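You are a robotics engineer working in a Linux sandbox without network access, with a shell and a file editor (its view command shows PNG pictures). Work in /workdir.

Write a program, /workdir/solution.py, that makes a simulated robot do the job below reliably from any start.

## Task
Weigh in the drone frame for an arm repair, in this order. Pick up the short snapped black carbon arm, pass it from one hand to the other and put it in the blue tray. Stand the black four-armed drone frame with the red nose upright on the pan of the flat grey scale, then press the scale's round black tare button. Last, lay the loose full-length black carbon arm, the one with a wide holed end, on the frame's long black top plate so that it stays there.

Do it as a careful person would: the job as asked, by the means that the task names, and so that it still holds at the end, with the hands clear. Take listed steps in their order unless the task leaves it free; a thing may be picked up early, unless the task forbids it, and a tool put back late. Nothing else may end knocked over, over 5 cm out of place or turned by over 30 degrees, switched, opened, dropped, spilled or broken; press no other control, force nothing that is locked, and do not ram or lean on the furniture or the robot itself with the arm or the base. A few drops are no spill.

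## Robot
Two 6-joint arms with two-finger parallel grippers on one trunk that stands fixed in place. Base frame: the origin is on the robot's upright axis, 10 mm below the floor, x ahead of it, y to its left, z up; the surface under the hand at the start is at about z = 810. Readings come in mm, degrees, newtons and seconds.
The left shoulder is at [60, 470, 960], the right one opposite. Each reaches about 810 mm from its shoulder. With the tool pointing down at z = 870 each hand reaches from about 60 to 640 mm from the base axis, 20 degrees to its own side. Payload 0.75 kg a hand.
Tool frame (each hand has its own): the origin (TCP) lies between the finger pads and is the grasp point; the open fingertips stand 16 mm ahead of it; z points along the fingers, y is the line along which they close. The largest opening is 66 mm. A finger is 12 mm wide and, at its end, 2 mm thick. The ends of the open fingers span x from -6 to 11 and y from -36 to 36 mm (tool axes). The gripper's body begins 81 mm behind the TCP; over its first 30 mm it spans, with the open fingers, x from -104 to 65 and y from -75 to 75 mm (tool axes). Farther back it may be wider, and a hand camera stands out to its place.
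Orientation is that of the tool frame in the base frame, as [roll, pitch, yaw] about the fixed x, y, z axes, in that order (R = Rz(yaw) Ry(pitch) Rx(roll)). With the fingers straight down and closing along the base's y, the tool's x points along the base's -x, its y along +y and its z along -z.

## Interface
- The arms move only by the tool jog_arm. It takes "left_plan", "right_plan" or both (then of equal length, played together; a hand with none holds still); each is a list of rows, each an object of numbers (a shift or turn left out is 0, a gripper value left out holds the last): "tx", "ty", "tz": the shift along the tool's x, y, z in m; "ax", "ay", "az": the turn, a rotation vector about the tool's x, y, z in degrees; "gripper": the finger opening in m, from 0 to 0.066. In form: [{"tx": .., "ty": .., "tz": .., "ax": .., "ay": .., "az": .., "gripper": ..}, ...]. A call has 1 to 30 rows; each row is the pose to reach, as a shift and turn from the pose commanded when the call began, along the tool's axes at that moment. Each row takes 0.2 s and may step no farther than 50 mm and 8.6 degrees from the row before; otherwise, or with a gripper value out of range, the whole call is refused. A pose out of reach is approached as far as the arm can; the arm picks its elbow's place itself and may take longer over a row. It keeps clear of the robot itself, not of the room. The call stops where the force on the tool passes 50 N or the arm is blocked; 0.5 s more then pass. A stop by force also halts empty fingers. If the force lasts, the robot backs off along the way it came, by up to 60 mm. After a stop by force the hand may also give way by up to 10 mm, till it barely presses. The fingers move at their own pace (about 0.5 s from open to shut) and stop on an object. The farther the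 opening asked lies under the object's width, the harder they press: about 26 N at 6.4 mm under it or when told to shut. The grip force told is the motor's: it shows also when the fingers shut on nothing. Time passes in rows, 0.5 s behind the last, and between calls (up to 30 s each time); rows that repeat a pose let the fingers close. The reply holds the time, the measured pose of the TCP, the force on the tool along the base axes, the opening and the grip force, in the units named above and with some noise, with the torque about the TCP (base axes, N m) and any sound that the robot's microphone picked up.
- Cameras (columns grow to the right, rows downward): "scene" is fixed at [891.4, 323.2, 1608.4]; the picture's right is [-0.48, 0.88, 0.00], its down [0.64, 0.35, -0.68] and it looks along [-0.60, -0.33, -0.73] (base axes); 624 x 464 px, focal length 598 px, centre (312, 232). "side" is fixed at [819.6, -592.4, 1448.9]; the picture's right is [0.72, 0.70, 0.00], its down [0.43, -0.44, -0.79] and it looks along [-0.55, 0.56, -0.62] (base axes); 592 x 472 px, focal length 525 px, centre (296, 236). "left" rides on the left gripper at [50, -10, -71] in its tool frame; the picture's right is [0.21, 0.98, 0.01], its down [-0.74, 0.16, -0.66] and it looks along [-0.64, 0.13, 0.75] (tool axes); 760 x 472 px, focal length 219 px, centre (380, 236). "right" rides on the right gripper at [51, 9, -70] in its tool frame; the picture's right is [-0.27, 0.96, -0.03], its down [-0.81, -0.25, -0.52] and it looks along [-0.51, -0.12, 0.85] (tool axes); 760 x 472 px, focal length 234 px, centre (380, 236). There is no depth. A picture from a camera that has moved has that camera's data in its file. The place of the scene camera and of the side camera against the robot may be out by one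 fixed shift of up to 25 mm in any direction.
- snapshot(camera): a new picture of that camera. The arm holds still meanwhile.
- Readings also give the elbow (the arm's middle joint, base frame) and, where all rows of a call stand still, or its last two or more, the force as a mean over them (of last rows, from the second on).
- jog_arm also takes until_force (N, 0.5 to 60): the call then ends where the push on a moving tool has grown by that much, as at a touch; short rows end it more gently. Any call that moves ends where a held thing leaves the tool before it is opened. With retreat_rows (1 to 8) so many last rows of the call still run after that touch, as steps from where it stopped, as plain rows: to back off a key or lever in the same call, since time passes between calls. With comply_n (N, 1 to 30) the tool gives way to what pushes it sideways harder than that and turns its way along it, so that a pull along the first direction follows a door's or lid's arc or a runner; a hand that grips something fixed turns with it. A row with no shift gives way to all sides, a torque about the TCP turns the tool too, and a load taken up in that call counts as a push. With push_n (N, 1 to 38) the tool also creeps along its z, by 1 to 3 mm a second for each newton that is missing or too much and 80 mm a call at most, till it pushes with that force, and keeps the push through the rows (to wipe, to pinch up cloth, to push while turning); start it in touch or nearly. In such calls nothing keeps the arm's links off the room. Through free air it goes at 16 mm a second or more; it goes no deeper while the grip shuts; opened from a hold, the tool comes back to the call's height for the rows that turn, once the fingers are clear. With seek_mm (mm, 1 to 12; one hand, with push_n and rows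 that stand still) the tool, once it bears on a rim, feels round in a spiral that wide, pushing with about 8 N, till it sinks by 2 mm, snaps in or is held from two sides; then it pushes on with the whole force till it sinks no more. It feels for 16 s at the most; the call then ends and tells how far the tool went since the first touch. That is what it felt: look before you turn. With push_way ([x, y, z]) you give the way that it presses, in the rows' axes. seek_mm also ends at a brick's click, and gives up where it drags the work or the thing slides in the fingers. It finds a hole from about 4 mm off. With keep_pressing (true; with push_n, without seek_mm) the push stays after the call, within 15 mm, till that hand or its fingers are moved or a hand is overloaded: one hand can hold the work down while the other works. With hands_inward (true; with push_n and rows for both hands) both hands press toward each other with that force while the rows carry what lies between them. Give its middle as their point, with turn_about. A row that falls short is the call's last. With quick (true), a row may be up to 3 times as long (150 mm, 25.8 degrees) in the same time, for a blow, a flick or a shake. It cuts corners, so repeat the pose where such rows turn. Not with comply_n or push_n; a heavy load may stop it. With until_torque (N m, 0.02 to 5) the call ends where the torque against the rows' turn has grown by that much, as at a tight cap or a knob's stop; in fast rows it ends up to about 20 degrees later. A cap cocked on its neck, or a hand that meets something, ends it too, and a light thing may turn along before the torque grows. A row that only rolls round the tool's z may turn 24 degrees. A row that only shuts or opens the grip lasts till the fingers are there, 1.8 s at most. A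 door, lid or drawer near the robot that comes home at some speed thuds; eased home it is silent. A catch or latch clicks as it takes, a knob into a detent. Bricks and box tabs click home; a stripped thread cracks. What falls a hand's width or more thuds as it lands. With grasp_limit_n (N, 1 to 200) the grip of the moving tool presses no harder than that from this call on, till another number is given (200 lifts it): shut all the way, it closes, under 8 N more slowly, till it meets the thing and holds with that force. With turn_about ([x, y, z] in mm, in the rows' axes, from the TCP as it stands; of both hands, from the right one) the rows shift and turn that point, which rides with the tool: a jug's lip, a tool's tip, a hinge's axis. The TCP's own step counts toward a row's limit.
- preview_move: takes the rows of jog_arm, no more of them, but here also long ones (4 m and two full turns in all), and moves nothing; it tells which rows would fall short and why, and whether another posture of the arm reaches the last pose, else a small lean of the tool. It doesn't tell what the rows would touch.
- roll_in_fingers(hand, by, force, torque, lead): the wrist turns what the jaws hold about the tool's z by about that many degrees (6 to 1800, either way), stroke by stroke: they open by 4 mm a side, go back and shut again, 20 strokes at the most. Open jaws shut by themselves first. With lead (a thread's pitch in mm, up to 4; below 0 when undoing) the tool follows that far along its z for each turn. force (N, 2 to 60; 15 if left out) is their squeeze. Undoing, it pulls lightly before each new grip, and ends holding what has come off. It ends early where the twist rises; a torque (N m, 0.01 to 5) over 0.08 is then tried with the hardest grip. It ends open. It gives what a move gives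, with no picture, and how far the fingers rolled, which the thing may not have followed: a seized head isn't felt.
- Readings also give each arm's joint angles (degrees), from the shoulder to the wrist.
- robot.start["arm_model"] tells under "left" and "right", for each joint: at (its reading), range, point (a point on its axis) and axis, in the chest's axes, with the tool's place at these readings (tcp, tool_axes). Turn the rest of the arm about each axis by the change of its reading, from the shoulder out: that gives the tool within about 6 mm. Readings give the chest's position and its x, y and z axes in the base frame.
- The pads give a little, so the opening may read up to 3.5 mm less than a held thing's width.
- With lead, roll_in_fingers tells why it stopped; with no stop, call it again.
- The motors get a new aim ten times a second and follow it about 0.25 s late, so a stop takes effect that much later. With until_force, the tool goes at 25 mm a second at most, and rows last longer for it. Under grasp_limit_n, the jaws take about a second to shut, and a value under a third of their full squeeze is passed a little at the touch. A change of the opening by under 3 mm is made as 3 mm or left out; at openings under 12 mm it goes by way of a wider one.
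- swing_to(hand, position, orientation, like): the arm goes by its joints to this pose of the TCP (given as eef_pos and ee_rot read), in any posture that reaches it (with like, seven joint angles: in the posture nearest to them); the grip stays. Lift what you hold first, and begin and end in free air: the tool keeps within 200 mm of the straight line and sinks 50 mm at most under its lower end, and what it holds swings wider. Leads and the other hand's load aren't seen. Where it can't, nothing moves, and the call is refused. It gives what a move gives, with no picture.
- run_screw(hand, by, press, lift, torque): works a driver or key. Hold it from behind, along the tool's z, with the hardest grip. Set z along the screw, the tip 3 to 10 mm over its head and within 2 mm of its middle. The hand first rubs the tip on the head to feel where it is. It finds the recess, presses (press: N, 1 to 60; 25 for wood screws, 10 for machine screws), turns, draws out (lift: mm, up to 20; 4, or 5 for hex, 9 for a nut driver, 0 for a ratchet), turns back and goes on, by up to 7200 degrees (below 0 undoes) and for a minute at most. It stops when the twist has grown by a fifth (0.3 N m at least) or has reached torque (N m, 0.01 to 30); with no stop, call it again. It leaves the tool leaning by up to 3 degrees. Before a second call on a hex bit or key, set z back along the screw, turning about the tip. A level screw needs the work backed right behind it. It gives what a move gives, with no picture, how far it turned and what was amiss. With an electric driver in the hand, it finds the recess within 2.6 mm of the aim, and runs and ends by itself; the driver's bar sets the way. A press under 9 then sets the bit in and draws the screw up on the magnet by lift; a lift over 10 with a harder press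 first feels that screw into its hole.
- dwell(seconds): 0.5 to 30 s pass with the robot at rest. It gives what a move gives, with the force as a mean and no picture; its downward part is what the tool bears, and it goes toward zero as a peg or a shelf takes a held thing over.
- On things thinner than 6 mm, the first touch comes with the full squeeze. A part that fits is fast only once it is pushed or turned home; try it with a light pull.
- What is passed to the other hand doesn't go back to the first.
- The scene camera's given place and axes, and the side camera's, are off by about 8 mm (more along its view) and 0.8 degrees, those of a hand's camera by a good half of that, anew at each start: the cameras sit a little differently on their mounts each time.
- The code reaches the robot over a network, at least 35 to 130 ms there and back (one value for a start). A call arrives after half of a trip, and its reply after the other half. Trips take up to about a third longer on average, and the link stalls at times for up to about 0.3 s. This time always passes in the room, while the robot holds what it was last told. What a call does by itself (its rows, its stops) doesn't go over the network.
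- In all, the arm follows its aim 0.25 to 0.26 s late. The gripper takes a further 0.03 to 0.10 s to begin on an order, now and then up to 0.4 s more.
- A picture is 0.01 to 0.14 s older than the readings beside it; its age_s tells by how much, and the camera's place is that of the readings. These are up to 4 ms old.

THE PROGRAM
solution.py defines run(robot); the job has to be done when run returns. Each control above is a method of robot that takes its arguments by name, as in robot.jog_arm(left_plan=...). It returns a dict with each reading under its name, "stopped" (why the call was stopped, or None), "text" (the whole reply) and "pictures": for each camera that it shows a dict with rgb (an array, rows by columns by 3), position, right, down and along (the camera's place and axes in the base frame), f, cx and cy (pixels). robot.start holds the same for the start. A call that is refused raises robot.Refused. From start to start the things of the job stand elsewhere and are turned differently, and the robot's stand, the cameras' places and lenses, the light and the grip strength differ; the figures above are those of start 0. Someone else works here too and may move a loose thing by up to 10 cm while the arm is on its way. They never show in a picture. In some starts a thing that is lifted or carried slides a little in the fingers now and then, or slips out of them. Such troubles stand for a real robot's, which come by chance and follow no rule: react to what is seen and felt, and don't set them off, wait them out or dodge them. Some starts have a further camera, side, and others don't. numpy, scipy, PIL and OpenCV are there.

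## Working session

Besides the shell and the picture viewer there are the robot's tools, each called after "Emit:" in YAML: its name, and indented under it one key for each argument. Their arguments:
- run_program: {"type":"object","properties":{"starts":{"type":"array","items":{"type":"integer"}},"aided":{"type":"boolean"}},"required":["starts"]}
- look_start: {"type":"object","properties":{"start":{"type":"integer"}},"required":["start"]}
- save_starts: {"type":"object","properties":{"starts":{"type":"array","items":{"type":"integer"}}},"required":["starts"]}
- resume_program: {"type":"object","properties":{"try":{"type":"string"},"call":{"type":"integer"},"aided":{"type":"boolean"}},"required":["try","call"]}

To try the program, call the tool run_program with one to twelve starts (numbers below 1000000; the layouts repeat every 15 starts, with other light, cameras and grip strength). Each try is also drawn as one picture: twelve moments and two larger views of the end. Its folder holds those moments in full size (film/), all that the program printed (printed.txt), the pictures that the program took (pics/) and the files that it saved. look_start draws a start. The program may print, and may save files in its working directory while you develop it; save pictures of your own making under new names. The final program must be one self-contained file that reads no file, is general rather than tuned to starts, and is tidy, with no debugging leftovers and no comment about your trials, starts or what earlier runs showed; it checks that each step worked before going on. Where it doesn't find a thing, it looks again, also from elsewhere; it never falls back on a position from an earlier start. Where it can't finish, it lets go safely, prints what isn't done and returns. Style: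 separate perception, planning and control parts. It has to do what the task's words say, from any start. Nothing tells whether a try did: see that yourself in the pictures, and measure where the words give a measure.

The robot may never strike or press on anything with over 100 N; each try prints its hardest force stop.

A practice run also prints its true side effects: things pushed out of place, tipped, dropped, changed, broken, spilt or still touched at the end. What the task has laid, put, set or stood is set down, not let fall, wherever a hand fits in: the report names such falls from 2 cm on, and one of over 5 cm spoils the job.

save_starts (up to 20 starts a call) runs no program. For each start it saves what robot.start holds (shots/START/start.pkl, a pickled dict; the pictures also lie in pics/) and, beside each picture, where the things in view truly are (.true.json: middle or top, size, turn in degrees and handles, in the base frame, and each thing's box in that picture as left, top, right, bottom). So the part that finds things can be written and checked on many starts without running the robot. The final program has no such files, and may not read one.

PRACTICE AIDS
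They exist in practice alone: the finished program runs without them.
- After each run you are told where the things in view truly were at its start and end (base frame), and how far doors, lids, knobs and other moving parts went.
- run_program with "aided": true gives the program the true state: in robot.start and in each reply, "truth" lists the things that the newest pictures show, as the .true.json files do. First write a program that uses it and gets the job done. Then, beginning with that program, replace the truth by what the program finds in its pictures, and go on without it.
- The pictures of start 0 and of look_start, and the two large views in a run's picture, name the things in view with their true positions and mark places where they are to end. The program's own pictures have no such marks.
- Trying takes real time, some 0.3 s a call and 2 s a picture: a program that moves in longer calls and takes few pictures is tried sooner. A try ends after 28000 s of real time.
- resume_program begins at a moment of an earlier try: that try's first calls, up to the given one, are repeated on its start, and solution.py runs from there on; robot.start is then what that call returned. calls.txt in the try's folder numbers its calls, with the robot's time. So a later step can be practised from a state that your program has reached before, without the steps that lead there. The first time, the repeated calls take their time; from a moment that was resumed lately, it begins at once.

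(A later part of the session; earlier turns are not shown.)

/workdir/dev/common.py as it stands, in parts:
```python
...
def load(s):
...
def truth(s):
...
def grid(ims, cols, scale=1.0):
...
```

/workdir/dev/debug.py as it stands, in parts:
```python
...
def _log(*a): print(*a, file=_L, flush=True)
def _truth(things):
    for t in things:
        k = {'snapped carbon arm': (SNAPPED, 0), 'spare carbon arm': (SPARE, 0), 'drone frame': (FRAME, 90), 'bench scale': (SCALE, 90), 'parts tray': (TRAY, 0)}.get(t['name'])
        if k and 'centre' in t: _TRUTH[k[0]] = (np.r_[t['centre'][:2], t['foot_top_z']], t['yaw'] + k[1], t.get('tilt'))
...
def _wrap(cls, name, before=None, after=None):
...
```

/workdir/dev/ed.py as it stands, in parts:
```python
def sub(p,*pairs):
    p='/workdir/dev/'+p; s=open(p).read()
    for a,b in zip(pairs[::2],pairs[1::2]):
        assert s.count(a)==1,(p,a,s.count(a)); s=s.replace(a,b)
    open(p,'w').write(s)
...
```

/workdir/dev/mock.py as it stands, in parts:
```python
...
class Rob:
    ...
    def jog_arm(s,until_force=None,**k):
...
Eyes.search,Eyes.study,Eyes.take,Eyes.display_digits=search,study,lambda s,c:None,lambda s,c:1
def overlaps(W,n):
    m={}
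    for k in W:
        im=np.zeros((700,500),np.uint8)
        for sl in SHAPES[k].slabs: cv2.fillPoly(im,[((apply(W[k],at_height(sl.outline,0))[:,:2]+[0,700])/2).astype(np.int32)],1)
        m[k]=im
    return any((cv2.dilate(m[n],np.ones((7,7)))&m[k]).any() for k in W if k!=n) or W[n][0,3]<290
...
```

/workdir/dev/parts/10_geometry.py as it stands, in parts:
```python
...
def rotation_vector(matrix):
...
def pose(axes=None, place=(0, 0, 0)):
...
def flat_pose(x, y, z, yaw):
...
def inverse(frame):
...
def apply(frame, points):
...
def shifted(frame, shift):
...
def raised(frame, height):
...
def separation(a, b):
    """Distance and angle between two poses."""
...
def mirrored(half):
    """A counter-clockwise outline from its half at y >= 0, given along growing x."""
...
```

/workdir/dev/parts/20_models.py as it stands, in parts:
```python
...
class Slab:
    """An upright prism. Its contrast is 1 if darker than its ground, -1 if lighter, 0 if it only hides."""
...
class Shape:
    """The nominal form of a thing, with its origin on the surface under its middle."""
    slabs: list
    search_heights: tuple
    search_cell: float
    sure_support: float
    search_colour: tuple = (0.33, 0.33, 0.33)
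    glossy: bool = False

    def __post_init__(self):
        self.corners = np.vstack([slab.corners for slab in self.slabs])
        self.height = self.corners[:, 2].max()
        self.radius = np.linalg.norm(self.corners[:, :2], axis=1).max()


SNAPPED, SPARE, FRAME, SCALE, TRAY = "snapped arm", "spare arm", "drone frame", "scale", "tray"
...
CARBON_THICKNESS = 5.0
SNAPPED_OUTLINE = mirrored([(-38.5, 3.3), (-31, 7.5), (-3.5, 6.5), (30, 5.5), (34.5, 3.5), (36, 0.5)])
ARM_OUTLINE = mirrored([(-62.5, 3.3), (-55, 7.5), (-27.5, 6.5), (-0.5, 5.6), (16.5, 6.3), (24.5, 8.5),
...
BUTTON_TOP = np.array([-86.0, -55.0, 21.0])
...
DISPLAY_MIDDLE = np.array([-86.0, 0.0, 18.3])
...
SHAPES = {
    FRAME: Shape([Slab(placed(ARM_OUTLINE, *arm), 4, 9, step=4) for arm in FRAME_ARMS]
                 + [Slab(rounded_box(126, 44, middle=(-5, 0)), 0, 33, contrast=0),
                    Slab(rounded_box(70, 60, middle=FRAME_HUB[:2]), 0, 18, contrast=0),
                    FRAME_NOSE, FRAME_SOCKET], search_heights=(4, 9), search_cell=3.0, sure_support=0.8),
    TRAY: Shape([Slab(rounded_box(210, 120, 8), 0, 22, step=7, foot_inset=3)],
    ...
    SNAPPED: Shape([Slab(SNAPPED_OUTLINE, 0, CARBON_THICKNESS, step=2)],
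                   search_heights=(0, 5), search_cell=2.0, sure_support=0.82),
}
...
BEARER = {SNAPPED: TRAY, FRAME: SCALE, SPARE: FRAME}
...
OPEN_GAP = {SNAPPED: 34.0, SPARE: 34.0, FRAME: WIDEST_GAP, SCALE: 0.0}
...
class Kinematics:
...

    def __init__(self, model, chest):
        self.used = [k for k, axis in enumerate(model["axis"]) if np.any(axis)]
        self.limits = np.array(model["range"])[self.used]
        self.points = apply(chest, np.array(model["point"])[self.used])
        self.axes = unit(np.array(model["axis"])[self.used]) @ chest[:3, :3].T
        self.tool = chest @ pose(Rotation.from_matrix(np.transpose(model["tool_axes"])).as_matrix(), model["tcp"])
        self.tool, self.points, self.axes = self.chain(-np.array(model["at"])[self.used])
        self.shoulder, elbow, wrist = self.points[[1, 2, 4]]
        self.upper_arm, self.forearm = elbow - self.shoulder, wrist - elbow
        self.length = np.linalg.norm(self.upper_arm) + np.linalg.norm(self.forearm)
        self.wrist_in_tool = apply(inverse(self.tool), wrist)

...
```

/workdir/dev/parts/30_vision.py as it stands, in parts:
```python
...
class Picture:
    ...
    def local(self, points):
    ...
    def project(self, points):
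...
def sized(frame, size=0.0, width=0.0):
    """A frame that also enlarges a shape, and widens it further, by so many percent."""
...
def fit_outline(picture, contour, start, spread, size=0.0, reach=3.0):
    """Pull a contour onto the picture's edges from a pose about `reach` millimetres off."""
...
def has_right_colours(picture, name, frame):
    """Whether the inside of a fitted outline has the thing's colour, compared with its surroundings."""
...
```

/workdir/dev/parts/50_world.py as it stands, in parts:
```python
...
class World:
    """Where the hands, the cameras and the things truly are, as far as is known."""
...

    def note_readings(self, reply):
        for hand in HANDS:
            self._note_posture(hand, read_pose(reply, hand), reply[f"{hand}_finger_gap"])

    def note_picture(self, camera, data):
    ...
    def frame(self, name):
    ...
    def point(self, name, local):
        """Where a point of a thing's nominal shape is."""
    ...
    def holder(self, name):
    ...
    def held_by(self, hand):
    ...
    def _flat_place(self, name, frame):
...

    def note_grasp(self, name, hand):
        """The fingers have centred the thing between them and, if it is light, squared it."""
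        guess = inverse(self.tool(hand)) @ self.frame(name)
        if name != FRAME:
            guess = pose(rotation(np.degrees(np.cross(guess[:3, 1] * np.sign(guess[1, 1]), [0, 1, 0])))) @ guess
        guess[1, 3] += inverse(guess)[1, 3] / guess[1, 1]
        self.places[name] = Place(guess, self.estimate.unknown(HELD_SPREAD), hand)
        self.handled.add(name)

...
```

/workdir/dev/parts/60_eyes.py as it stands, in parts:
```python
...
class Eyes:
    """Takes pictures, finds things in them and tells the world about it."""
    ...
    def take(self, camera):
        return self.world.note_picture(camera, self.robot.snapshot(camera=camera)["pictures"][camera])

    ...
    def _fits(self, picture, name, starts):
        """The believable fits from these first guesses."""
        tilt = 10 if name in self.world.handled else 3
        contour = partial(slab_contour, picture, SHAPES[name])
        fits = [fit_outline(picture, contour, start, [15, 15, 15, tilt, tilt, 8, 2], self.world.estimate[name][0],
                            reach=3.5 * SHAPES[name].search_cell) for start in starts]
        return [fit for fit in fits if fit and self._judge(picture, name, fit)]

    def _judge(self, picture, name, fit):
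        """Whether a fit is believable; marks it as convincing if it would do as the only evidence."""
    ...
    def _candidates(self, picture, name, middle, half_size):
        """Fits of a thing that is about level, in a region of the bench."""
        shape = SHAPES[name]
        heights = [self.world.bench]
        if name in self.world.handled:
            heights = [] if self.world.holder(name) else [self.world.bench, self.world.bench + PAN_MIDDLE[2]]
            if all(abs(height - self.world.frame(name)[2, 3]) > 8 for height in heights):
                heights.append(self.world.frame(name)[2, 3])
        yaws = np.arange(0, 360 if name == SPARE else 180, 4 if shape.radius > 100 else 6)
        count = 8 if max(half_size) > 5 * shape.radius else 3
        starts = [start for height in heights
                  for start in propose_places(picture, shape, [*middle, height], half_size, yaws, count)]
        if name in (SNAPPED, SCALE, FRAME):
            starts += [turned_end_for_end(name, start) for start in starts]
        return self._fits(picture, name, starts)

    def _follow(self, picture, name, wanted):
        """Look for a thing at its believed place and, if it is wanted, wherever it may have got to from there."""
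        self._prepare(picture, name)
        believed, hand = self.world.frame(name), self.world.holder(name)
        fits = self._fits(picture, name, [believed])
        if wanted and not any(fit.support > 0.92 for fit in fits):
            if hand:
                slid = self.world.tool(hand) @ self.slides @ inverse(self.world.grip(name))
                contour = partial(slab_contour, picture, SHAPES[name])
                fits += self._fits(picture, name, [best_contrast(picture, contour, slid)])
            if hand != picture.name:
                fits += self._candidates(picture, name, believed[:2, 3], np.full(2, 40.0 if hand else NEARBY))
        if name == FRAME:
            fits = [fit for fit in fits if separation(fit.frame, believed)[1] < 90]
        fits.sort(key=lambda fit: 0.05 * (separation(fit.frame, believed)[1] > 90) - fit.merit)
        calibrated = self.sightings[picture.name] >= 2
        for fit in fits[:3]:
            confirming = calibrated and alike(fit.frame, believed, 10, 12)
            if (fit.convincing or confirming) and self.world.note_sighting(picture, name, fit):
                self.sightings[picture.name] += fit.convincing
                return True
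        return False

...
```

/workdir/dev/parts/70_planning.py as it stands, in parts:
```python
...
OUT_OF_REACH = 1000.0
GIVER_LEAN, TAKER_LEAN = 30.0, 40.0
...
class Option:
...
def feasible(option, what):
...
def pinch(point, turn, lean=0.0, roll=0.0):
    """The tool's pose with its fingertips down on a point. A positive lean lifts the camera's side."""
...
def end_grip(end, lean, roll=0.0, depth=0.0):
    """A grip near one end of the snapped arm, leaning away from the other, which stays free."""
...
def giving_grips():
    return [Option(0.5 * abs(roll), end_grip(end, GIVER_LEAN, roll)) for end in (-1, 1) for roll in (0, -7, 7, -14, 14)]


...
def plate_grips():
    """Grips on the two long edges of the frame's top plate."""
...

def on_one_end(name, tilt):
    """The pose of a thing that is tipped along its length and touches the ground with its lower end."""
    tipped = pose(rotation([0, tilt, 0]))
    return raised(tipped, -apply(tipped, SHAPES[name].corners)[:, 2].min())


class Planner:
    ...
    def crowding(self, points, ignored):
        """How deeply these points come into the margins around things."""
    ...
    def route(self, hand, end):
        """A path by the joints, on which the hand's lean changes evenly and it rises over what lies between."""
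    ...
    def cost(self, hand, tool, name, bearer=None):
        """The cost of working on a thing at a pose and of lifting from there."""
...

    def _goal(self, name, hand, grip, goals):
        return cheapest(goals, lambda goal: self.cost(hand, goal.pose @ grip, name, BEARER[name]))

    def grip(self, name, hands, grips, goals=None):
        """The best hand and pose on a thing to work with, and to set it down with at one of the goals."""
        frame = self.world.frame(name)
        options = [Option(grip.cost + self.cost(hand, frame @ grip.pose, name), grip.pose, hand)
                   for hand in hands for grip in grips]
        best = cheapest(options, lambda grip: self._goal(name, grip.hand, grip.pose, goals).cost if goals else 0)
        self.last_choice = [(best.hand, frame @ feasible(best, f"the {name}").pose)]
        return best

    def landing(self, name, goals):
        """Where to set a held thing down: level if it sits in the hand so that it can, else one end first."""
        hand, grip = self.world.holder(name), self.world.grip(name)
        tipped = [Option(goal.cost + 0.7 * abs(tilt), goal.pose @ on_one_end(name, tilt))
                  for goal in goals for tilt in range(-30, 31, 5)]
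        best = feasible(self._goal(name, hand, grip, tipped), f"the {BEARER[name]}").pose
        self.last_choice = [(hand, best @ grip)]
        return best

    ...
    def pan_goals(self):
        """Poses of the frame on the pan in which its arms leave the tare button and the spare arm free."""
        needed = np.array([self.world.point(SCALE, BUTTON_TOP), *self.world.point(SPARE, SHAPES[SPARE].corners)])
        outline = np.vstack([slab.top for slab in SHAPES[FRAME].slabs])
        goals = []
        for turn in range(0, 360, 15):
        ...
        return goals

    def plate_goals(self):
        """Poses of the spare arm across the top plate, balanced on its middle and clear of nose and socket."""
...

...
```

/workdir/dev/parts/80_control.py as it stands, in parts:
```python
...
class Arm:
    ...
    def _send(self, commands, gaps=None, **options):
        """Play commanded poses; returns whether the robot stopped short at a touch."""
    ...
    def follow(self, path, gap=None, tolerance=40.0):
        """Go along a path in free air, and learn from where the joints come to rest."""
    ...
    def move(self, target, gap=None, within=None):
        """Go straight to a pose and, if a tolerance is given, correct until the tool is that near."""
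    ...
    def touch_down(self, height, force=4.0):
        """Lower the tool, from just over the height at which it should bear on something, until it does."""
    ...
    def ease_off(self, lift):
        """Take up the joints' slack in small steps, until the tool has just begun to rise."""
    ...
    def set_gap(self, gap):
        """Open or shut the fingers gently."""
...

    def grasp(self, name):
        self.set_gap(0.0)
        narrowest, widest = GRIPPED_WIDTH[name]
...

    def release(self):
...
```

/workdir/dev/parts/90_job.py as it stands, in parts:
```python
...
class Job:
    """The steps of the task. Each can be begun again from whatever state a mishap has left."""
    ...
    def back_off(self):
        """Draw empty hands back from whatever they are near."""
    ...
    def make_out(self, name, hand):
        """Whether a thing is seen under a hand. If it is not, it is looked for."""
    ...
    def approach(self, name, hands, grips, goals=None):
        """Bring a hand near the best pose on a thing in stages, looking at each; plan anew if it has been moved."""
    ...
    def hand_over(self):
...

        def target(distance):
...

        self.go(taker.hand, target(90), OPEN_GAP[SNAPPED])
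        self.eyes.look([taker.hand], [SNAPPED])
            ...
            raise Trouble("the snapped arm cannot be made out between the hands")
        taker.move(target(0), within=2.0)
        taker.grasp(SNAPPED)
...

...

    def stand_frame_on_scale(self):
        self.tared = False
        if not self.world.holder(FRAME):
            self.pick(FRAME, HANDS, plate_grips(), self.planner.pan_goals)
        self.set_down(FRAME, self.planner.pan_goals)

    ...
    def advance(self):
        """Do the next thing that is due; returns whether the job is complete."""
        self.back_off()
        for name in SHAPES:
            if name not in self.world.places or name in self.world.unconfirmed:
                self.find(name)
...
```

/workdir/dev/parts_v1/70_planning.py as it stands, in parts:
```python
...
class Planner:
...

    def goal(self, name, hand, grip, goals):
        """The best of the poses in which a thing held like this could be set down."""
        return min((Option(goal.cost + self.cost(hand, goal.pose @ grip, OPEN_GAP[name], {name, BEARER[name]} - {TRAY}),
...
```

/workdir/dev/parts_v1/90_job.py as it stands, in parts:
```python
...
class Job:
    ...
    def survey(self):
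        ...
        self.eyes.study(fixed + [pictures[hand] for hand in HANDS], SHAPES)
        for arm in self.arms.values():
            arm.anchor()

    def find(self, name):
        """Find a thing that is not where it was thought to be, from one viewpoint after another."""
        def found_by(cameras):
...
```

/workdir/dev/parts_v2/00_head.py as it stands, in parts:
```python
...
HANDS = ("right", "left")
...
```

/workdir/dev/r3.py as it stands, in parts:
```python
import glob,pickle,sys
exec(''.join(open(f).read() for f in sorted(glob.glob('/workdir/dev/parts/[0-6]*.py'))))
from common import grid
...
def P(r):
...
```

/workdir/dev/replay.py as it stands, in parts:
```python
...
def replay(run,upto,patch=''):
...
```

View /workdir/view/a.png

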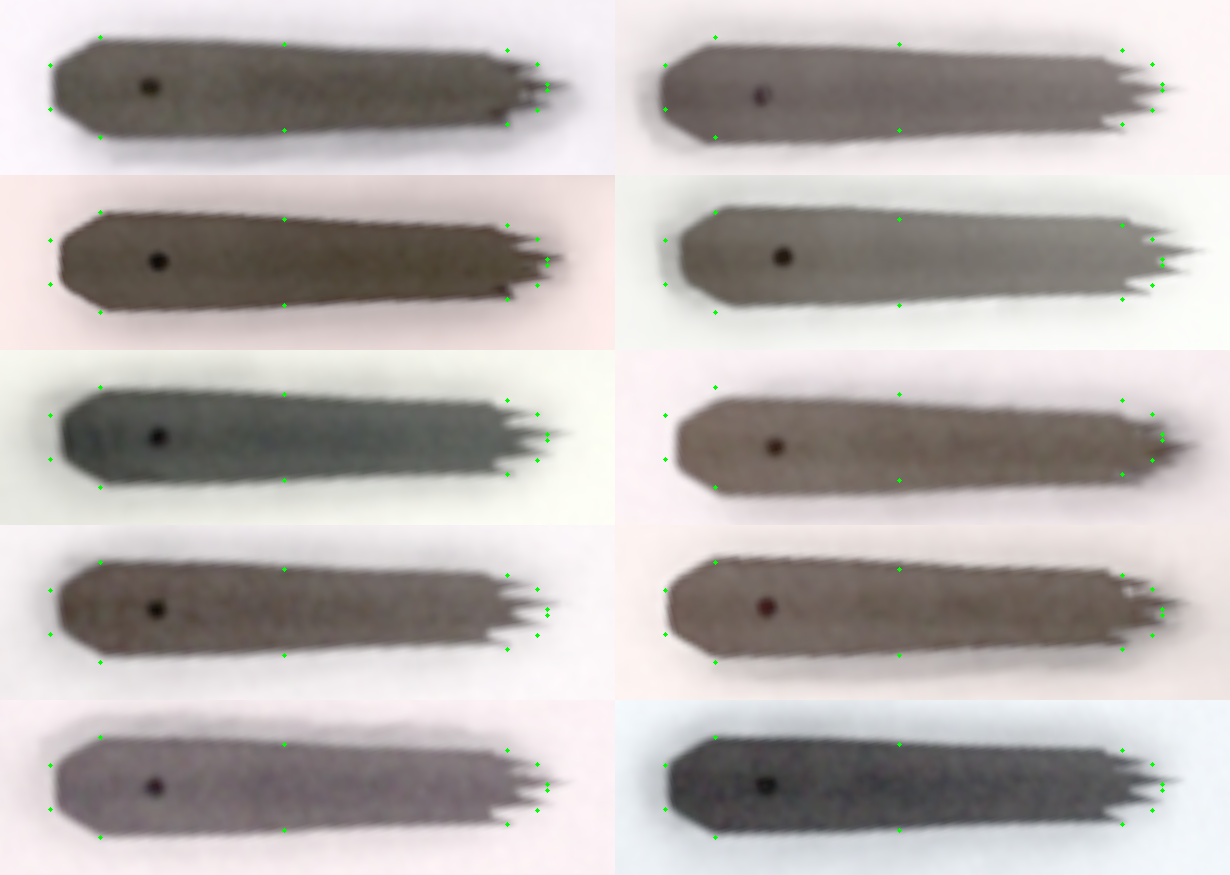

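```bash
cd /workdir/dev; cat > r4.py <<'E'
from r3 import *
np.set_printoptions(precision=2,suppress=True,linewidth=200)
side=[(-38.3,3.2),(-31.5,7.25),(-17,7.15),(-3.5,6.45),(12,5.8),(27,5.45)]
full=lambda end: np.array([(x,-y) for x,y in side]+end+side[::-1],float)
O={'old':SNAPPED_OUTLINE,'A':mirrored(side+[(33,3.4),(36,0.5)]),'B':mirrored(side+[(34,3),(37.5,0.5)]),'C':mirrored(side+[(32,3.6),(34.5,0.8)]),
 'hull':full([(30,-5.2),(35,-2.2),(38,1),(33.7,3.1)]),'spk':full([(30.5,-5.2),(28.5,-3),(35,-2.2),(32,-.7),(38,1),(31.5,2),(33.5,3.1)])}
G={'flat':[],'lift':[],'taker':[]}; seen=set()
for r in R:
    p=P(r); d=p.local(r['frame'][:3,3])[2]
    if r['holder'] is None and d<220 and r['cam']=='right': G['flat'].append((r,p))
    elif r['holder']==r['cam']=='right' and r['run'] not in seen: seen.add(r['run']); G['lift'].append((r,p))
    elif r['holder']=='right' and r['cam']=='left': G['taker'].append((r,p))
for k,o in O.items():
    sh=Shape([Slab(o,0,5,step=2)],(0,5),2,.82)
    for g,rs in G.items():
      for end in (0,) if g=='flat' else (-1,1):
        v=[]
        for r,p in rs:
            if end and np.sign(r['grip'][0,3])!=end: continue
            f=fit_outline(p,partial(slab_contour,p,sh),r['frame'],[15,15,15,10,10,8,2],0,reach=7)
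            if f and f.support>.6: m=inverse(r['frame'])@f.frame; v.append([f.support,m[0,3],m[2,3],rotation_vector(m[:3,:3])[1],f.width])
        v=np.array(v); print(f'{k:4s} {g:5s} {end:2d} n{len(v)}',np.median(v,0),'sd',v.std(0)[1:4])
E
python3 r4.py
```

```text
old  flat   0 n30 [ 0.93 -0.61 -3.99  6.88  0.63] sd [2.59 3.94 2.83]
old  lift  -1 n7 [ 0.89 -1.33  2.62  7.24  0.28] sd [1.72 2.33 1.34]
old  lift   1 n9 [ 0.97  0.23 -0.06  4.2   0.44] sd [1.27 2.84 2.19]
old  taker -1 n13 [ 0.88 -4.64 -7.64 -6.32  0.71] sd [1.46 2.27 4.85]
old  taker  1 n17 [ 0.97  0.39 -0.97  4.27  0.13] sd [1.57 3.12 1.55]
A    flat   0 n31 [ 0.94  0.26 -1.59  3.17  0.7 ] sd [2.88 2.09 2.46]
A    lift  -1 n4 [0.88 0.81 0.6  5.15 1.54] sd [2.18 2.14 1.1 ]
A    lift   1 n9 [0.99 0.37 0.01 2.48 0.48] sd [1.03 1.97 0.96]
A    taker -1 n13 [ 0.9  -1.31 -3.46 -5.6   0.84] sd [1.71 2.32 3.19]
A    taker  1 n17 [ 0.99  0.37 -1.25  1.51  0.19] sd [1.35 3.99 1.76]
B    flat   0 n30 [ 0.94  0.14 -2.78  3.52  1.01] sd [2.57 2.23 3.88]
B    lift  -1 n6 [0.85 0.44 0.2  5.91 1.47] sd [1.17 1.7  1.34]
B    lift   1 n9 [0.99 0.43 0.16 2.45 0.46] sd [1.68 3.12 1.33]
B    taker -1 n12 [ 0.87 -1.9  -2.56 -5.53  0.69] sd [1.82 2.65 3.33]
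B    taker  1 n17 [ 0.99  0.33 -1.25  1.76  0.19] sd [1.34 3.11 1.92]
C    flat   0 n31 [ 0.95  0.38 -1.64  3.03  0.71] sd [2.67 2.48 2.8 ]
C    lift  -1 n7 [ 0.89 -1.48  4.78  5.07  0.34] sd [1.82 3.15 1.07]
C    lift   1 n9 [0.99 0.39 0.   2.13 0.49] sd [1.25 2.36 1.17]
C    taker -1 n13 [ 0.91 -1.21 -3.76 -4.85  0.74] sd [1.4  1.74 4.31]
C    taker  1 n17 [0.99 0.41 0.18 1.55 0.17] sd [1.3  3.3  1.23]
hull flat   0 n31 [ 0.93 -0.07 -2.7   3.03  0.65] sd [2.92 2.35 2.99]
hull lift  -1 n7 [ 0.88 -0.24  2.35  5.18  0.29] sd [1.62 2.53 0.85]
hull lift   1 n9 [0.99 0.37 0.26 2.58 0.49] sd [1.29 2.17 1.24]
hull taker -1 n13 [ 0.88 -2.34 -3.19 -4.97  0.65] sd [1.64 2.31 3.52]
hull taker  1 n17 [ 0.99  0.33 -0.36  1.53  0.2 ] sd [1.44 3.98 2.06]
spk  flat   0 n30 [ 0.84  1.41  1.96  3.66 -0.01] sd [2.07 2.64 2.08]
spk  lift  -1 n4 [ 0.68  2.13 -1.61  5.99  0.31] sd [1.01 1.8  0.83]
spk  lift   1 n9 [0.99 0.78 2.1  2.45 0.44] sd [1.25 2.1  1.29]
spk  taker -1 n11 [ 0.79 -1.21 -5.87 -0.52 -0.03] sd [2.23 3.52 3.41]
spk  taker  1 n17 [ 0.98 -0.06  0.74  1.03  0.07] sd [1.38 4.91 2.86]
```

```bash
cd /workdir/dev; python3 - <<'E'
from ed import *
sub('parts/20_models.py',"SNAPPED_OUTLINE = mirrored([(-38.5, 3.3), (-31, 7.5), (-3.5, 6.5), (30, 5.5), (34.5, 3.5), (36, 0.5)])",
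"SNAPPED_OUTLINE = mirrored([(-38.3, 3.2), (-31.5, 7.35), (-17, 7.25), (-3.5, 6.5), (12, 5.8), (27, 5.35), (32, 3.5),\n                            (34.5, 0.8)])",
"    glossy: bool = False\n","    glossy: bool = False\n    exactness: float = 1.0\n","sure_support=0.82)","sure_support=0.82, exactness=0.6)")
sub('parts/60_eyes.py','''        contour = partial(slab_contour, picture, SHAPES[name])
        fits = [fit_outline(picture, contour, start, [15, 15, 15, tilt, tilt, 8, 2], self.world.estimate[name][0],
                            reach=3.5 * SHAPES[name].search_cell) for start in starts]
        return [fit for fit in fits if fit and self._judge(picture, name, fit)]
''','''        shape, size = SHAPES[name], self.world.estimate[name][0]
        fits = [fit_outline(picture, partial(slab_contour, picture, shape), start, [15, 15, 15, tilt, tilt, 8, 2], size,
                            reach=3.5 * shape.search_cell) for start in starts]
        return [replace(fit, weight=shape.exactness * fit.weight)
                for fit in fits if fit and self._judge(picture, name, fit)]
''','if name in (SNAPPED, SCALE, FRAME):','if name != SPARE:',
'''        if name == FRAME:
            fits = [fit for fit in fits if separation(fit.frame, believed)[1] < 90]
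        fits.sort(key=lambda fit: 0.05 * (separation(fit.frame, believed)[1] > 90) - fit.merit)
''','''
        def turned_round(fit):
            return separation(fit.frame, believed)[1] > 90

        fits = [fit for fit in fits if not turned_round(fit) or (fit.shown > 0.85 and name != FRAME)]
        fits.sort(key=lambda fit: 0.05 * turned_round(fit) - fit.merit)
''')
sub('parts/70_planning.py','''    return [Option(0.5 * abs(roll), end_grip(end, GIVER_LEAN, roll)) for end in (-1, 1) for roll in (0, -7, 7, -14, 14)]
''','''    """Grips on the snapped arm; best at its splintered end, so that the clean one can be seen and taken."""
    return [Option(0.5 * abs(roll) + 1 - end, end_grip(end, GIVER_LEAN, roll))
            for end in (-1, 1) for roll in (0, -7, 7, -14, 14)]
''','leave the tare button and the spare arm free','leave the button, the display and the spare arm free',
'np.array([self.world.point(SCALE, BUTTON_TOP), *self.world.point(SPARE, SHAPES[SPARE].corners)])',
'np.vstack([self.world.point(SCALE, [BUTTON_TOP, DISPLAY_MIDDLE]),\n                            self.world.point(SPARE, SHAPES[SPARE].corners)])')
sub('parts/90_job.py','target(90), OPEN_GAP[SNAPPED])','target(90))','taker.move(target(0), within','taker.move(target(0), OPEN_GAP[SNAPPED], within')
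E
cat > shadow.py <<'E'
"""Feeds a recorded run's readings and pictures to the CURRENT perception. usage: shadow.py mode run..."""
import sys,io,contextlib; from replay import *
def events(run):
    f=f'/tmp/ev_{run}.pkl'
    if not os.path.exists(f):
        patch='''
EV=[]
def rec(cls,n,conv):
    f=getattr(cls,n)
    def g(s,*a): EV.append((n,conv(*a))); r=f(s,*a); n=='note_picture' and setattr(r,'k',len(EV)-1); return r
    setattr(cls,n,g)
for n in ('__init__','note_readings','note_picture','note_grasp','note_release'): rec(World,n,lambda *a:a)
rec(Eyes,'study',lambda p,w:([q.k for q in p],list(w))); rec(Eyes,'search',lambda p,w:([q.k for q in p],w))
'''
        with contextlib.redirect_stdout(io.StringIO()): ev=replay(run,9999,patch)['EV']
        pickle.dump(ev,open(f,'wb'))
    return pickle.load(open(f,'rb'))
exec(''.join(open(f).read() for f in sorted(glob.glob('/workdir/dev/'+os.environ.get('PARTS','parts')+'/[0-6]*.py'))))
np.set_printoptions(precision=1,suppress=True,linewidth=200)
NOSIDE=os.environ.get('NOSIDE')
for run in sys.argv[1:]:
    pics={}; line=''; tr={}; calls=0
    for k,(n,a) in enumerate(events(run)):
        if n=='__init__':
            class r: start=a[0]
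            if NOSIDE: del r.start['pictures']['side']
            w=World(a[0]); e=Eyes(r,w)
        elif n=='note_picture':
            calls+=k>5
            if not (NOSIDE and a[0]=='side'): pics[k]=w.note_picture(*a)
        elif n in ('study','search'):
            old=dict(w.places); seen=getattr(e,n)([pics[i] for i in a[0] if i in pics],a[1])
            if n=='study':
                line+=''.join(f' {calls}:{m[:2]}*' for m in old if old[m] is not w.places[m])
                line+=''.join(f' {calls}:{m[:2]}?' for m in a[1] if m not in seen and len(a[1])<5 and not (m==SPARE and len(a[1])==2 and w.holder(m)))
        else:
            if n=='note_readings': calls+=1; tr.update({t['name']:t for t in a[0].get('truth',[]) if 'centre' in t})
            if n=='note_grasp' and w.holder(a[0]):
                T=w.frame(SNAPPED); z=w.point(SNAPPED,SHAPES[SNAPPED].corners)[:,2]-w.bench; t=tr.get('snapped carbon arm')
                line+=f' [{w.estimate[w.places[SNAPPED].correction][[0,2,4]]}'+(f" dz {np.array([z.min(),z.max()])-t['foot_top_z']+tr['bench scale']['foot_top_z'][0]}" if t else '')+']'
            getattr(w,n)(*a)
    print(run[9:],line,w.estimate[SNAPPED],w.unconfirmed or '',flush=True)
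E
cat > sh2 <<'E'
#!/bin/bash
cd /workdir/runs; L=$(ls -d $@); cd ../dev; echo $L | tr ' ' '\n' | OMP_NUM_THREADS=1 OPENBLAS_NUM_THREADS=1 xargs -P2 -n1 python3 shadow.py 2>&1 | sed 's/  */ /g'
E
chmod +x sh2; ./sh2 010_* 012_*
```

```text
2 [[0.4 0.6 3.3] dz [-0.3 -3.6]] [-1.4 1.4] 
4 [[-0.8 -0.9 0. ] dz [-1.6 -2.1]] 56:dr? [-2.2 2.2] 
6 0:tr* [[2.2 1.4 0.1] dz [0.3 0.1]] 39:tr* [-1.6 1.3] 
7 15:sn? 20:sn? [[-1.5 -1.1 1.5] dz [-0.5 1.2]] [-0.6 1.5] 
8 0:tr* 19:sn? [[-2. 0.2 2. ] dz [-1.4 -0.5]] 55:dr? [-1.5 1.6] 
9 [[0.5 0.4 1. ] dz [-1.1 -0.6]] [-0.6 0.7] 
101 18:sn? 23:sn? [[ 0. -0.9 0.2]] [-1.5 1.6] 
102 [[-0.2 2. 0.6]] [-2.1 1.9] 
104 [[-0.7 0. 0.1]] [-0.9 1.8] 
103 [[-2.6 0.3 1.2]] [-2.3 2.5] 
106 [[-0.1 -0.5 1.1]] [-0.4 1.9] 
105 5:sp* 5:sn* 13:sp* [[ 1.6 -0.7 1.1]] [-1.7 1.9] 
108 [[ 0.7 -0.5 1.7]] 113:tr* [-1.8 0.6] 
110 [[ 1.7 -0.4 1.1]] [-1.6 1.7] 
114 [[-0.5 -1.8 0.7]] 51:dr? [-1.2 1. ] 
115 [[-0.3 3.3 1.5]] [-1.4 2.2] 
```

```bash
cd /workdir/dev; cat > r5.py <<'E'
from r3 import *
np.set_printoptions(precision=1,suppress=True,linewidth=200)
ims=[]
for r in R:
    if r['holder']==r['cam']=='right' and r['grip'][0,3]<0 and r['run'][9:] in ('7','8','101'):
        p=P(r); con=partial(slab_contour,p,SHAPES[SNAPPED]); f=fit_outline(p,con,r['frame'],[15,15,15,10,10,8,2],-1.5,reach=7)
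        m=inverse(r['frame'])@f.frame; print(r['run'],round(f.support,2),round(f.shown,2),m[:3,3],rotation_vector(m[:3,:3]),has_right_colours(p,SNAPPED,f.frame))
        c=p.project(r['frame'][:3,3]+r['frame'][:3,0]*15).astype(int); o=np.maximum(c-[60,90],0)
        im=cv2.resize((255*(p.colour/255)**.5).astype(np.uint8)[o[1]:o[1]+180,o[0]:o[0]+120],None,fx=2,fy=2)
        for u in ((p.project(apply(sized(f.frame,-1.5),con(f.frame)[0]))-o+.25)*2).round().astype(int): cv2.circle(im,tuple(u),1,(0,255,0),-1)
        ims.append(im[...,::-1])
cv2.imwrite('/workdir/view/a.png',grid(ims[::2],5))
E
python3 r5.py
```

```text
010_start7 0.88 0.59 [-4.5 -1.   7.4] [-4.2  1.9 -0.2] True
010_start7 0.69 0.59 [-5.2 -0.3  5.9] [ 4.4 -2.4 -0.7] True
010_start7 0.83 0.64 [ 0.6 -0.3  1.6] [-7.5  1.6  0.4] True
010_start8 0.88 0.6 [-2.1 -0.6  4.7] [ 1.9  1.7 -0.9] True
010_start8 0.72 0.59 [-2.6  0.5  5.6] [ 5.7 -2.1 -0.8] True
010_start8 0.75 0.61 [ 0.6 -0.2  2.8] [-3.6  3.2  0.8] True
012_start101 0.72 0.59 [-4.2 -1.   6.5] [ 4.9  1.2 -1.5] True
012_start101 0.79 0.59 [-3.4 -1.2  6. ] [ 4.2 -0.7  0.6] True
012_start101 0.76 0.59 [-3.  -0.9  5.9] [4.5 0.9 0.3] True
```

View /workdir/view/a.png

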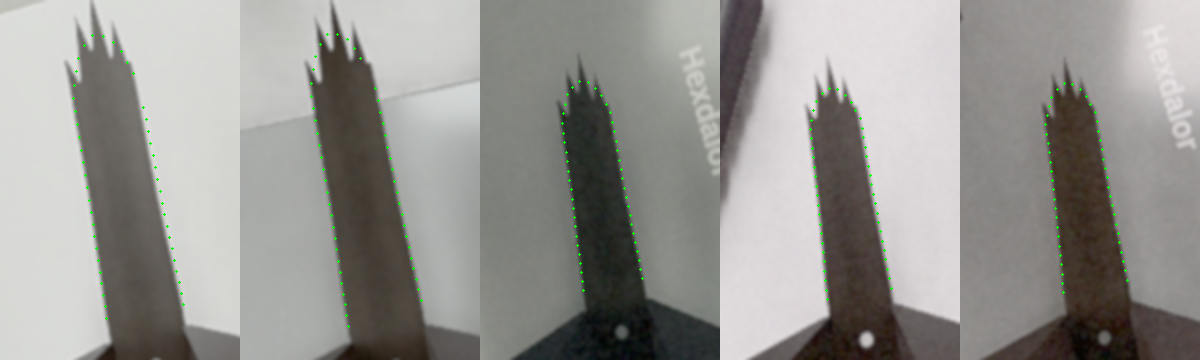

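```bash
cd /workdir/dev; python3 - <<'E'
from ed import *
sub('parts/80_control.py','''    def grasp(self, name):
''','''    def check_grip(self):
        """Keep the fingers pressing for a moment: if what they held is gone, they shut and show it."""
        if self.world.held_by(self.hand):
            self._send([self.commanded] * 3, 0.0)

    def grasp(self, name):
''')
sub('parts/90_job.py','''        self.back_off()
        for name in SHAPES:
''','''        for arm in self.arms.values():
            arm.check_grip()
        self.back_off()
        for name in SHAPES:
''')
E
export OMP_NUM_THREADS=1 OPENBLAS_NUM_THREADS=1; echo snapped spare drone tray scale | tr ' ' '\n' | timeout 570 xargs -P2 -I{} sh -c 'python3 mock.py 0 30 {} > /tmp/m_{}.txt 2>&1'; wc -l /tmp/m_*.txt | tr '\n' ' '; grep -v "sp The job is done" /tmp/m_*.txt | cut -c8-150
```

```text
  30 /tmp/m_drone.txt   30 /tmp/m_scale.txt   30 /tmp/m_snapped.txt   30 /tmp/m_spare.txt   30 /tmp/m_tray.txt  150 total drone.txt:1 [731. -57.] 32 33 39 r:sn l:sn Trouble: the drone frame is out of reach.
drone.txt:2 [731.  15.] -21 35 39 r:sn l:sn Trouble: the drone frame is out of reach.
drone.txt:3 [685.  40.] 20 38 37 r:sn l:sn Trouble: the drone frame is out of reach.
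drone.txt:4 [704.  -2.] 0 35 39 r:sn l:sn Trouble: the drone frame is out of reach.
drone.txt:6 [ 745. -109.] 16 38 36 r:sn l:sn Trouble: the drone frame is out of reach.
drone.txt:10 [718. 143.] 26 33 39 r:sn l:sn Trouble: the drone frame is out of reach.
drone.txt:17 [704.  24.] 23 35 39 r:sn l:sn Trouble: the drone frame is out of reach.
drone.txt:18 [735.  45.] -23 38 37 r:sn l:sn Trouble: the drone frame is out of reach.
drone.txt:23 [689.   1.] 9 36 35 r:sn l:sn Trouble: the drone frame is out of reach.
drone.txt:26 [663. -54.] -19 35 37 r:sn l:sn Trouble: the drone frame is out of reach.
drone.txt:29 [703.  12.] 5 32 39 r:sn l:sn Trouble: the drone frame is out of reach.
```

```bash
cd /workdir/dev; python3 - <<'E'
from ed import *
sub('parts/70_planning.py','''def on_one_end''','''def frame_arm_grips():
    """Grips on the frame's four arms. They do for sliding it, not for lifting it."""
    return [Option(0.08 * abs(lean), flat_pose(x, y, 0, yaw) @ pinch([0, 0, 0], 0, lean))
            for x, y, yaw in FRAME_ARMS for lean in (0, -15, -30, -40)]


def on_one_end''','''    def _goal(self, name, hand, grip, goals):
''','''    def goal(self, name, hand, grip, goals):
''','lambda grip: self._goal(','lambda grip: self.goal(','feasible(self._goal(','feasible(self.goal(',
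'''    def plate_goals(self):''','''    def lifting_cost(self, frame):
        """The cost of lifting the drone frame from a pose."""
        return min(grip.cost + self.cost(hand, frame @ grip.pose, FRAME) for hand in HANDS for grip in plate_grips())

    def nearer_goals(self):
        """Free poses of the frame on the bench from which it can be lifted."""
        outline = np.vstack([slab.foot[::5] for slab in SHAPES[FRAME].slabs])
        goals = []
        for x, y, turn in itertools.product((-40, -80), (-40, 0, 40), (-20, 0, 20)):
            frame = shifted(self.world.frame(FRAME), [x, y, 0]) @ flat_pose(0, 0, 0, turn)
            effort = 0.02 * np.hypot(x, y) + 0.1 * abs(turn) + self.crowding(apply(frame, outline), {FRAME})
            goals.append(Option(effort + self.lifting_cost(frame), frame))
        return goals

    def plate_goals(self):''')
sub('parts/90_job.py','''    def stand_frame_on_scale(self):
        self.tared = False
        if not self.world.holder(FRAME):
''','''    def draw_frame_nearer(self):
        """Slide the frame over the bench by one of its arms."""
        arm, target = self.approach(FRAME, HANDS, frame_arm_grips(), self.planner.nearer_goals)
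        grip = inverse(self.world.frame(FRAME)) @ target
        goal = feasible(self.planner.goal(FRAME, arm.hand, grip, self.planner.nearer_goals()), f"the {FRAME}")
        arm.move(raised(target, 18), OPEN_GAP[SPARE], within=2.5)
        arm.touch_down(target[2, 3])
        arm.ease_off(0.3)
        try:
            arm.set_gap(0.0)
            arm.move(raised(goal.pose @ grip, 3))
        finally:
            arm.release()
        self.back_off()
        self.make_out(FRAME, arm.hand)

    def stand_frame_on_scale(self):
        self.tared = False
        if not self.world.holder(FRAME):
            if self.planner.lifting_cost(self.world.frame(FRAME)) >= OUT_OF_REACH:
                self.draw_frame_nearer()
''')
sub('mock.py','def overlaps','''_dn=Job.make_out
def mo(s,n,h):
    if getattr(s,'g',None) is not None and sys._getframe(1).f_code.co_name=='draw_frame_nearer': s.world.places[n]=s.world._flat_place(n,sys._getframe(1).f_locals['goal'].pose); s.robot.log.insert(0,'DRAG')
    s.g=1; return _dn(s,n,h)
Job.make_out=mo
def overlaps''')
E
python3 - <<'E'
import sys; sys.path.insert(0,'/workdir/dev')
from common import *
T=[[round(v) for k in ('snapped carbon arm','spare carbon arm') for v in truth(s)[k]['centre'][:2]] for s in range(15)]
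open('/workdir/dev/faults.py','w').write(f'''
_LAY = np.array({T})
'''+'''
# faults: ('move', name, dx, dy, dyaw, step) wrong belief at the begin of a step; ('slip', nth carry, share); ('push',)
_F = []
def _sv(s, r):
    k = np.abs(_LAY - np.r_[s.world.frame(SNAPPED)[:2, 3], s.world.frame(SPARE)[:2, 3]]).sum(1).argmin()
    _F[:] = _PLAN.get(k, []); _J['carry'] = 0; _log('FAULTS', k, _F); print('FAULTS', _F)
    if ('noside',) in _F: s.eyes.fixed.remove('side')
_wrap(Job, 'survey', after=_sv)
def _mv(step):
    def f(s, *a):
        for x in list(_F):
            if x[0] == 'move' and x[5] == step and (step != 'set_down' or BEARER[a[0]] == x[1]) and (step != 'approach' or a[0] == x[1]):
                _F.remove(x); _log('FAULT', x); w = s.world
                w.places[x[1]] = w._flat_place(x[1], shifted(w.frame(x[1]), [x[2], x[3], 0]) @ flat_pose(0, 0, 0, x[4]))
                w.estimate.spread[w.estimate.columns[w.places[x[1]].correction]] = [1.5, 1.5, .5, .4, .4, 1]
    return f
for _n in ('approach', 'set_down'): _wrap(Job, _n, before=_mv(_n))
_tr = Job.travel
def _travel(s, hand, target, height, gap=None):
    if s.world.held_by(hand):
        _J['carry'] += 1
        for x in list(_F):
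            if x[0] == 'slip' and x[1] == (s.world.held_by(hand), bool(s.taker)):
                _F.remove(x); _log('FAULT', x); arm = s.arms[hand]; path = s.planner.route(hand, target)
                arm.follow(path[:max(1, int(x[2] * len(path)))])
                s.robot.jog_arm(**{hand + '_plan': [{'gripper': min(.066, arm.gap / 1000 + .014)}] * 3 + [{'gripper': 0.0}]})
    _tr(s, hand, target, height, gap)
Job.travel = _travel
def _push(s):
    if ('push',) in _F:
        _F.remove(('push',)); s.planner.nearer_goals = lambda: [Option(0, shifted(s.world.frame(FRAME), [60, 0, 0]))]
        try: s.draw_frame_nearer()
        finally: del s.planner.nearer_goals
_wrap(Job, 'stand_frame_on_scale', before=_push)
''')
E
cat > plan1.py <<'E'
_PLAN = {0: [('move', SNAPPED, 60, 50, 30, 'approach'), ('move', TRAY, -40, 80, 20, 'set_down'), ('move', SPARE, -50, -70, -30, 'approach'), ('push',)],
         2: [('noside',), ('move', FRAME, -40, 85, 10, 'approach'), ('move', SCALE, -20, -90, 15, 'set_down'), ('slip', (SNAPPED, False), .6)],
         8: [('slip', (SNAPPED, True), .4), ('slip', (FRAME, True), .5)],
         10: [('noside',), ('slip', (SPARE, True), .8)]}
E
timeout 500 python3 mock.py 0 30 drone | grep -v "^[0-9]* \[[^]]*\] [-0-9 ]*r:sn.*sp The job is done" | cut -c1-150; ./build.sh dev "faults.py plan1.py"
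```

```text
1 [731. -57.] 32 33 39 r:sn l:sn Trouble: the drone frame is out of reach.
2 [731.  15.] -21 35 39 r:sn l:sn Trouble: the drone frame is out of reach.
3 [685.  40.] 20 92 37 DRAG r:sn l:sn l:dr r:sp The job is done.
4 [704.  -2.] 0 35 39 r:sn l:sn Trouble: the drone frame is out of reach.
6 [ 745. -109.] 16 38 36 r:sn l:sn Trouble: the drone frame is out of reach.
10 [718. 143.] 26 89 39 DRAG r:sn l:sn l:dr r:sp The job is done.
17 [704.  24.] 23 93 39 DRAG r:sn l:sn r:dr r:sp The job is done.
18 [735.  45.] -23 38 37 r:sn l:sn Trouble: the drone frame is out of reach.
23 [689.   1.] 9 91 35 DRAG r:sn l:sn r:dr r:sp The job is done.
26 [663. -54.] -19 91 37 DRAG r:sn l:sn r:dr r:sp The job is done.
29 [703.  12.] 5 90 39 DRAG r:sn l:sn l:dr r:sp The job is done.
1906 ../solution.py
```

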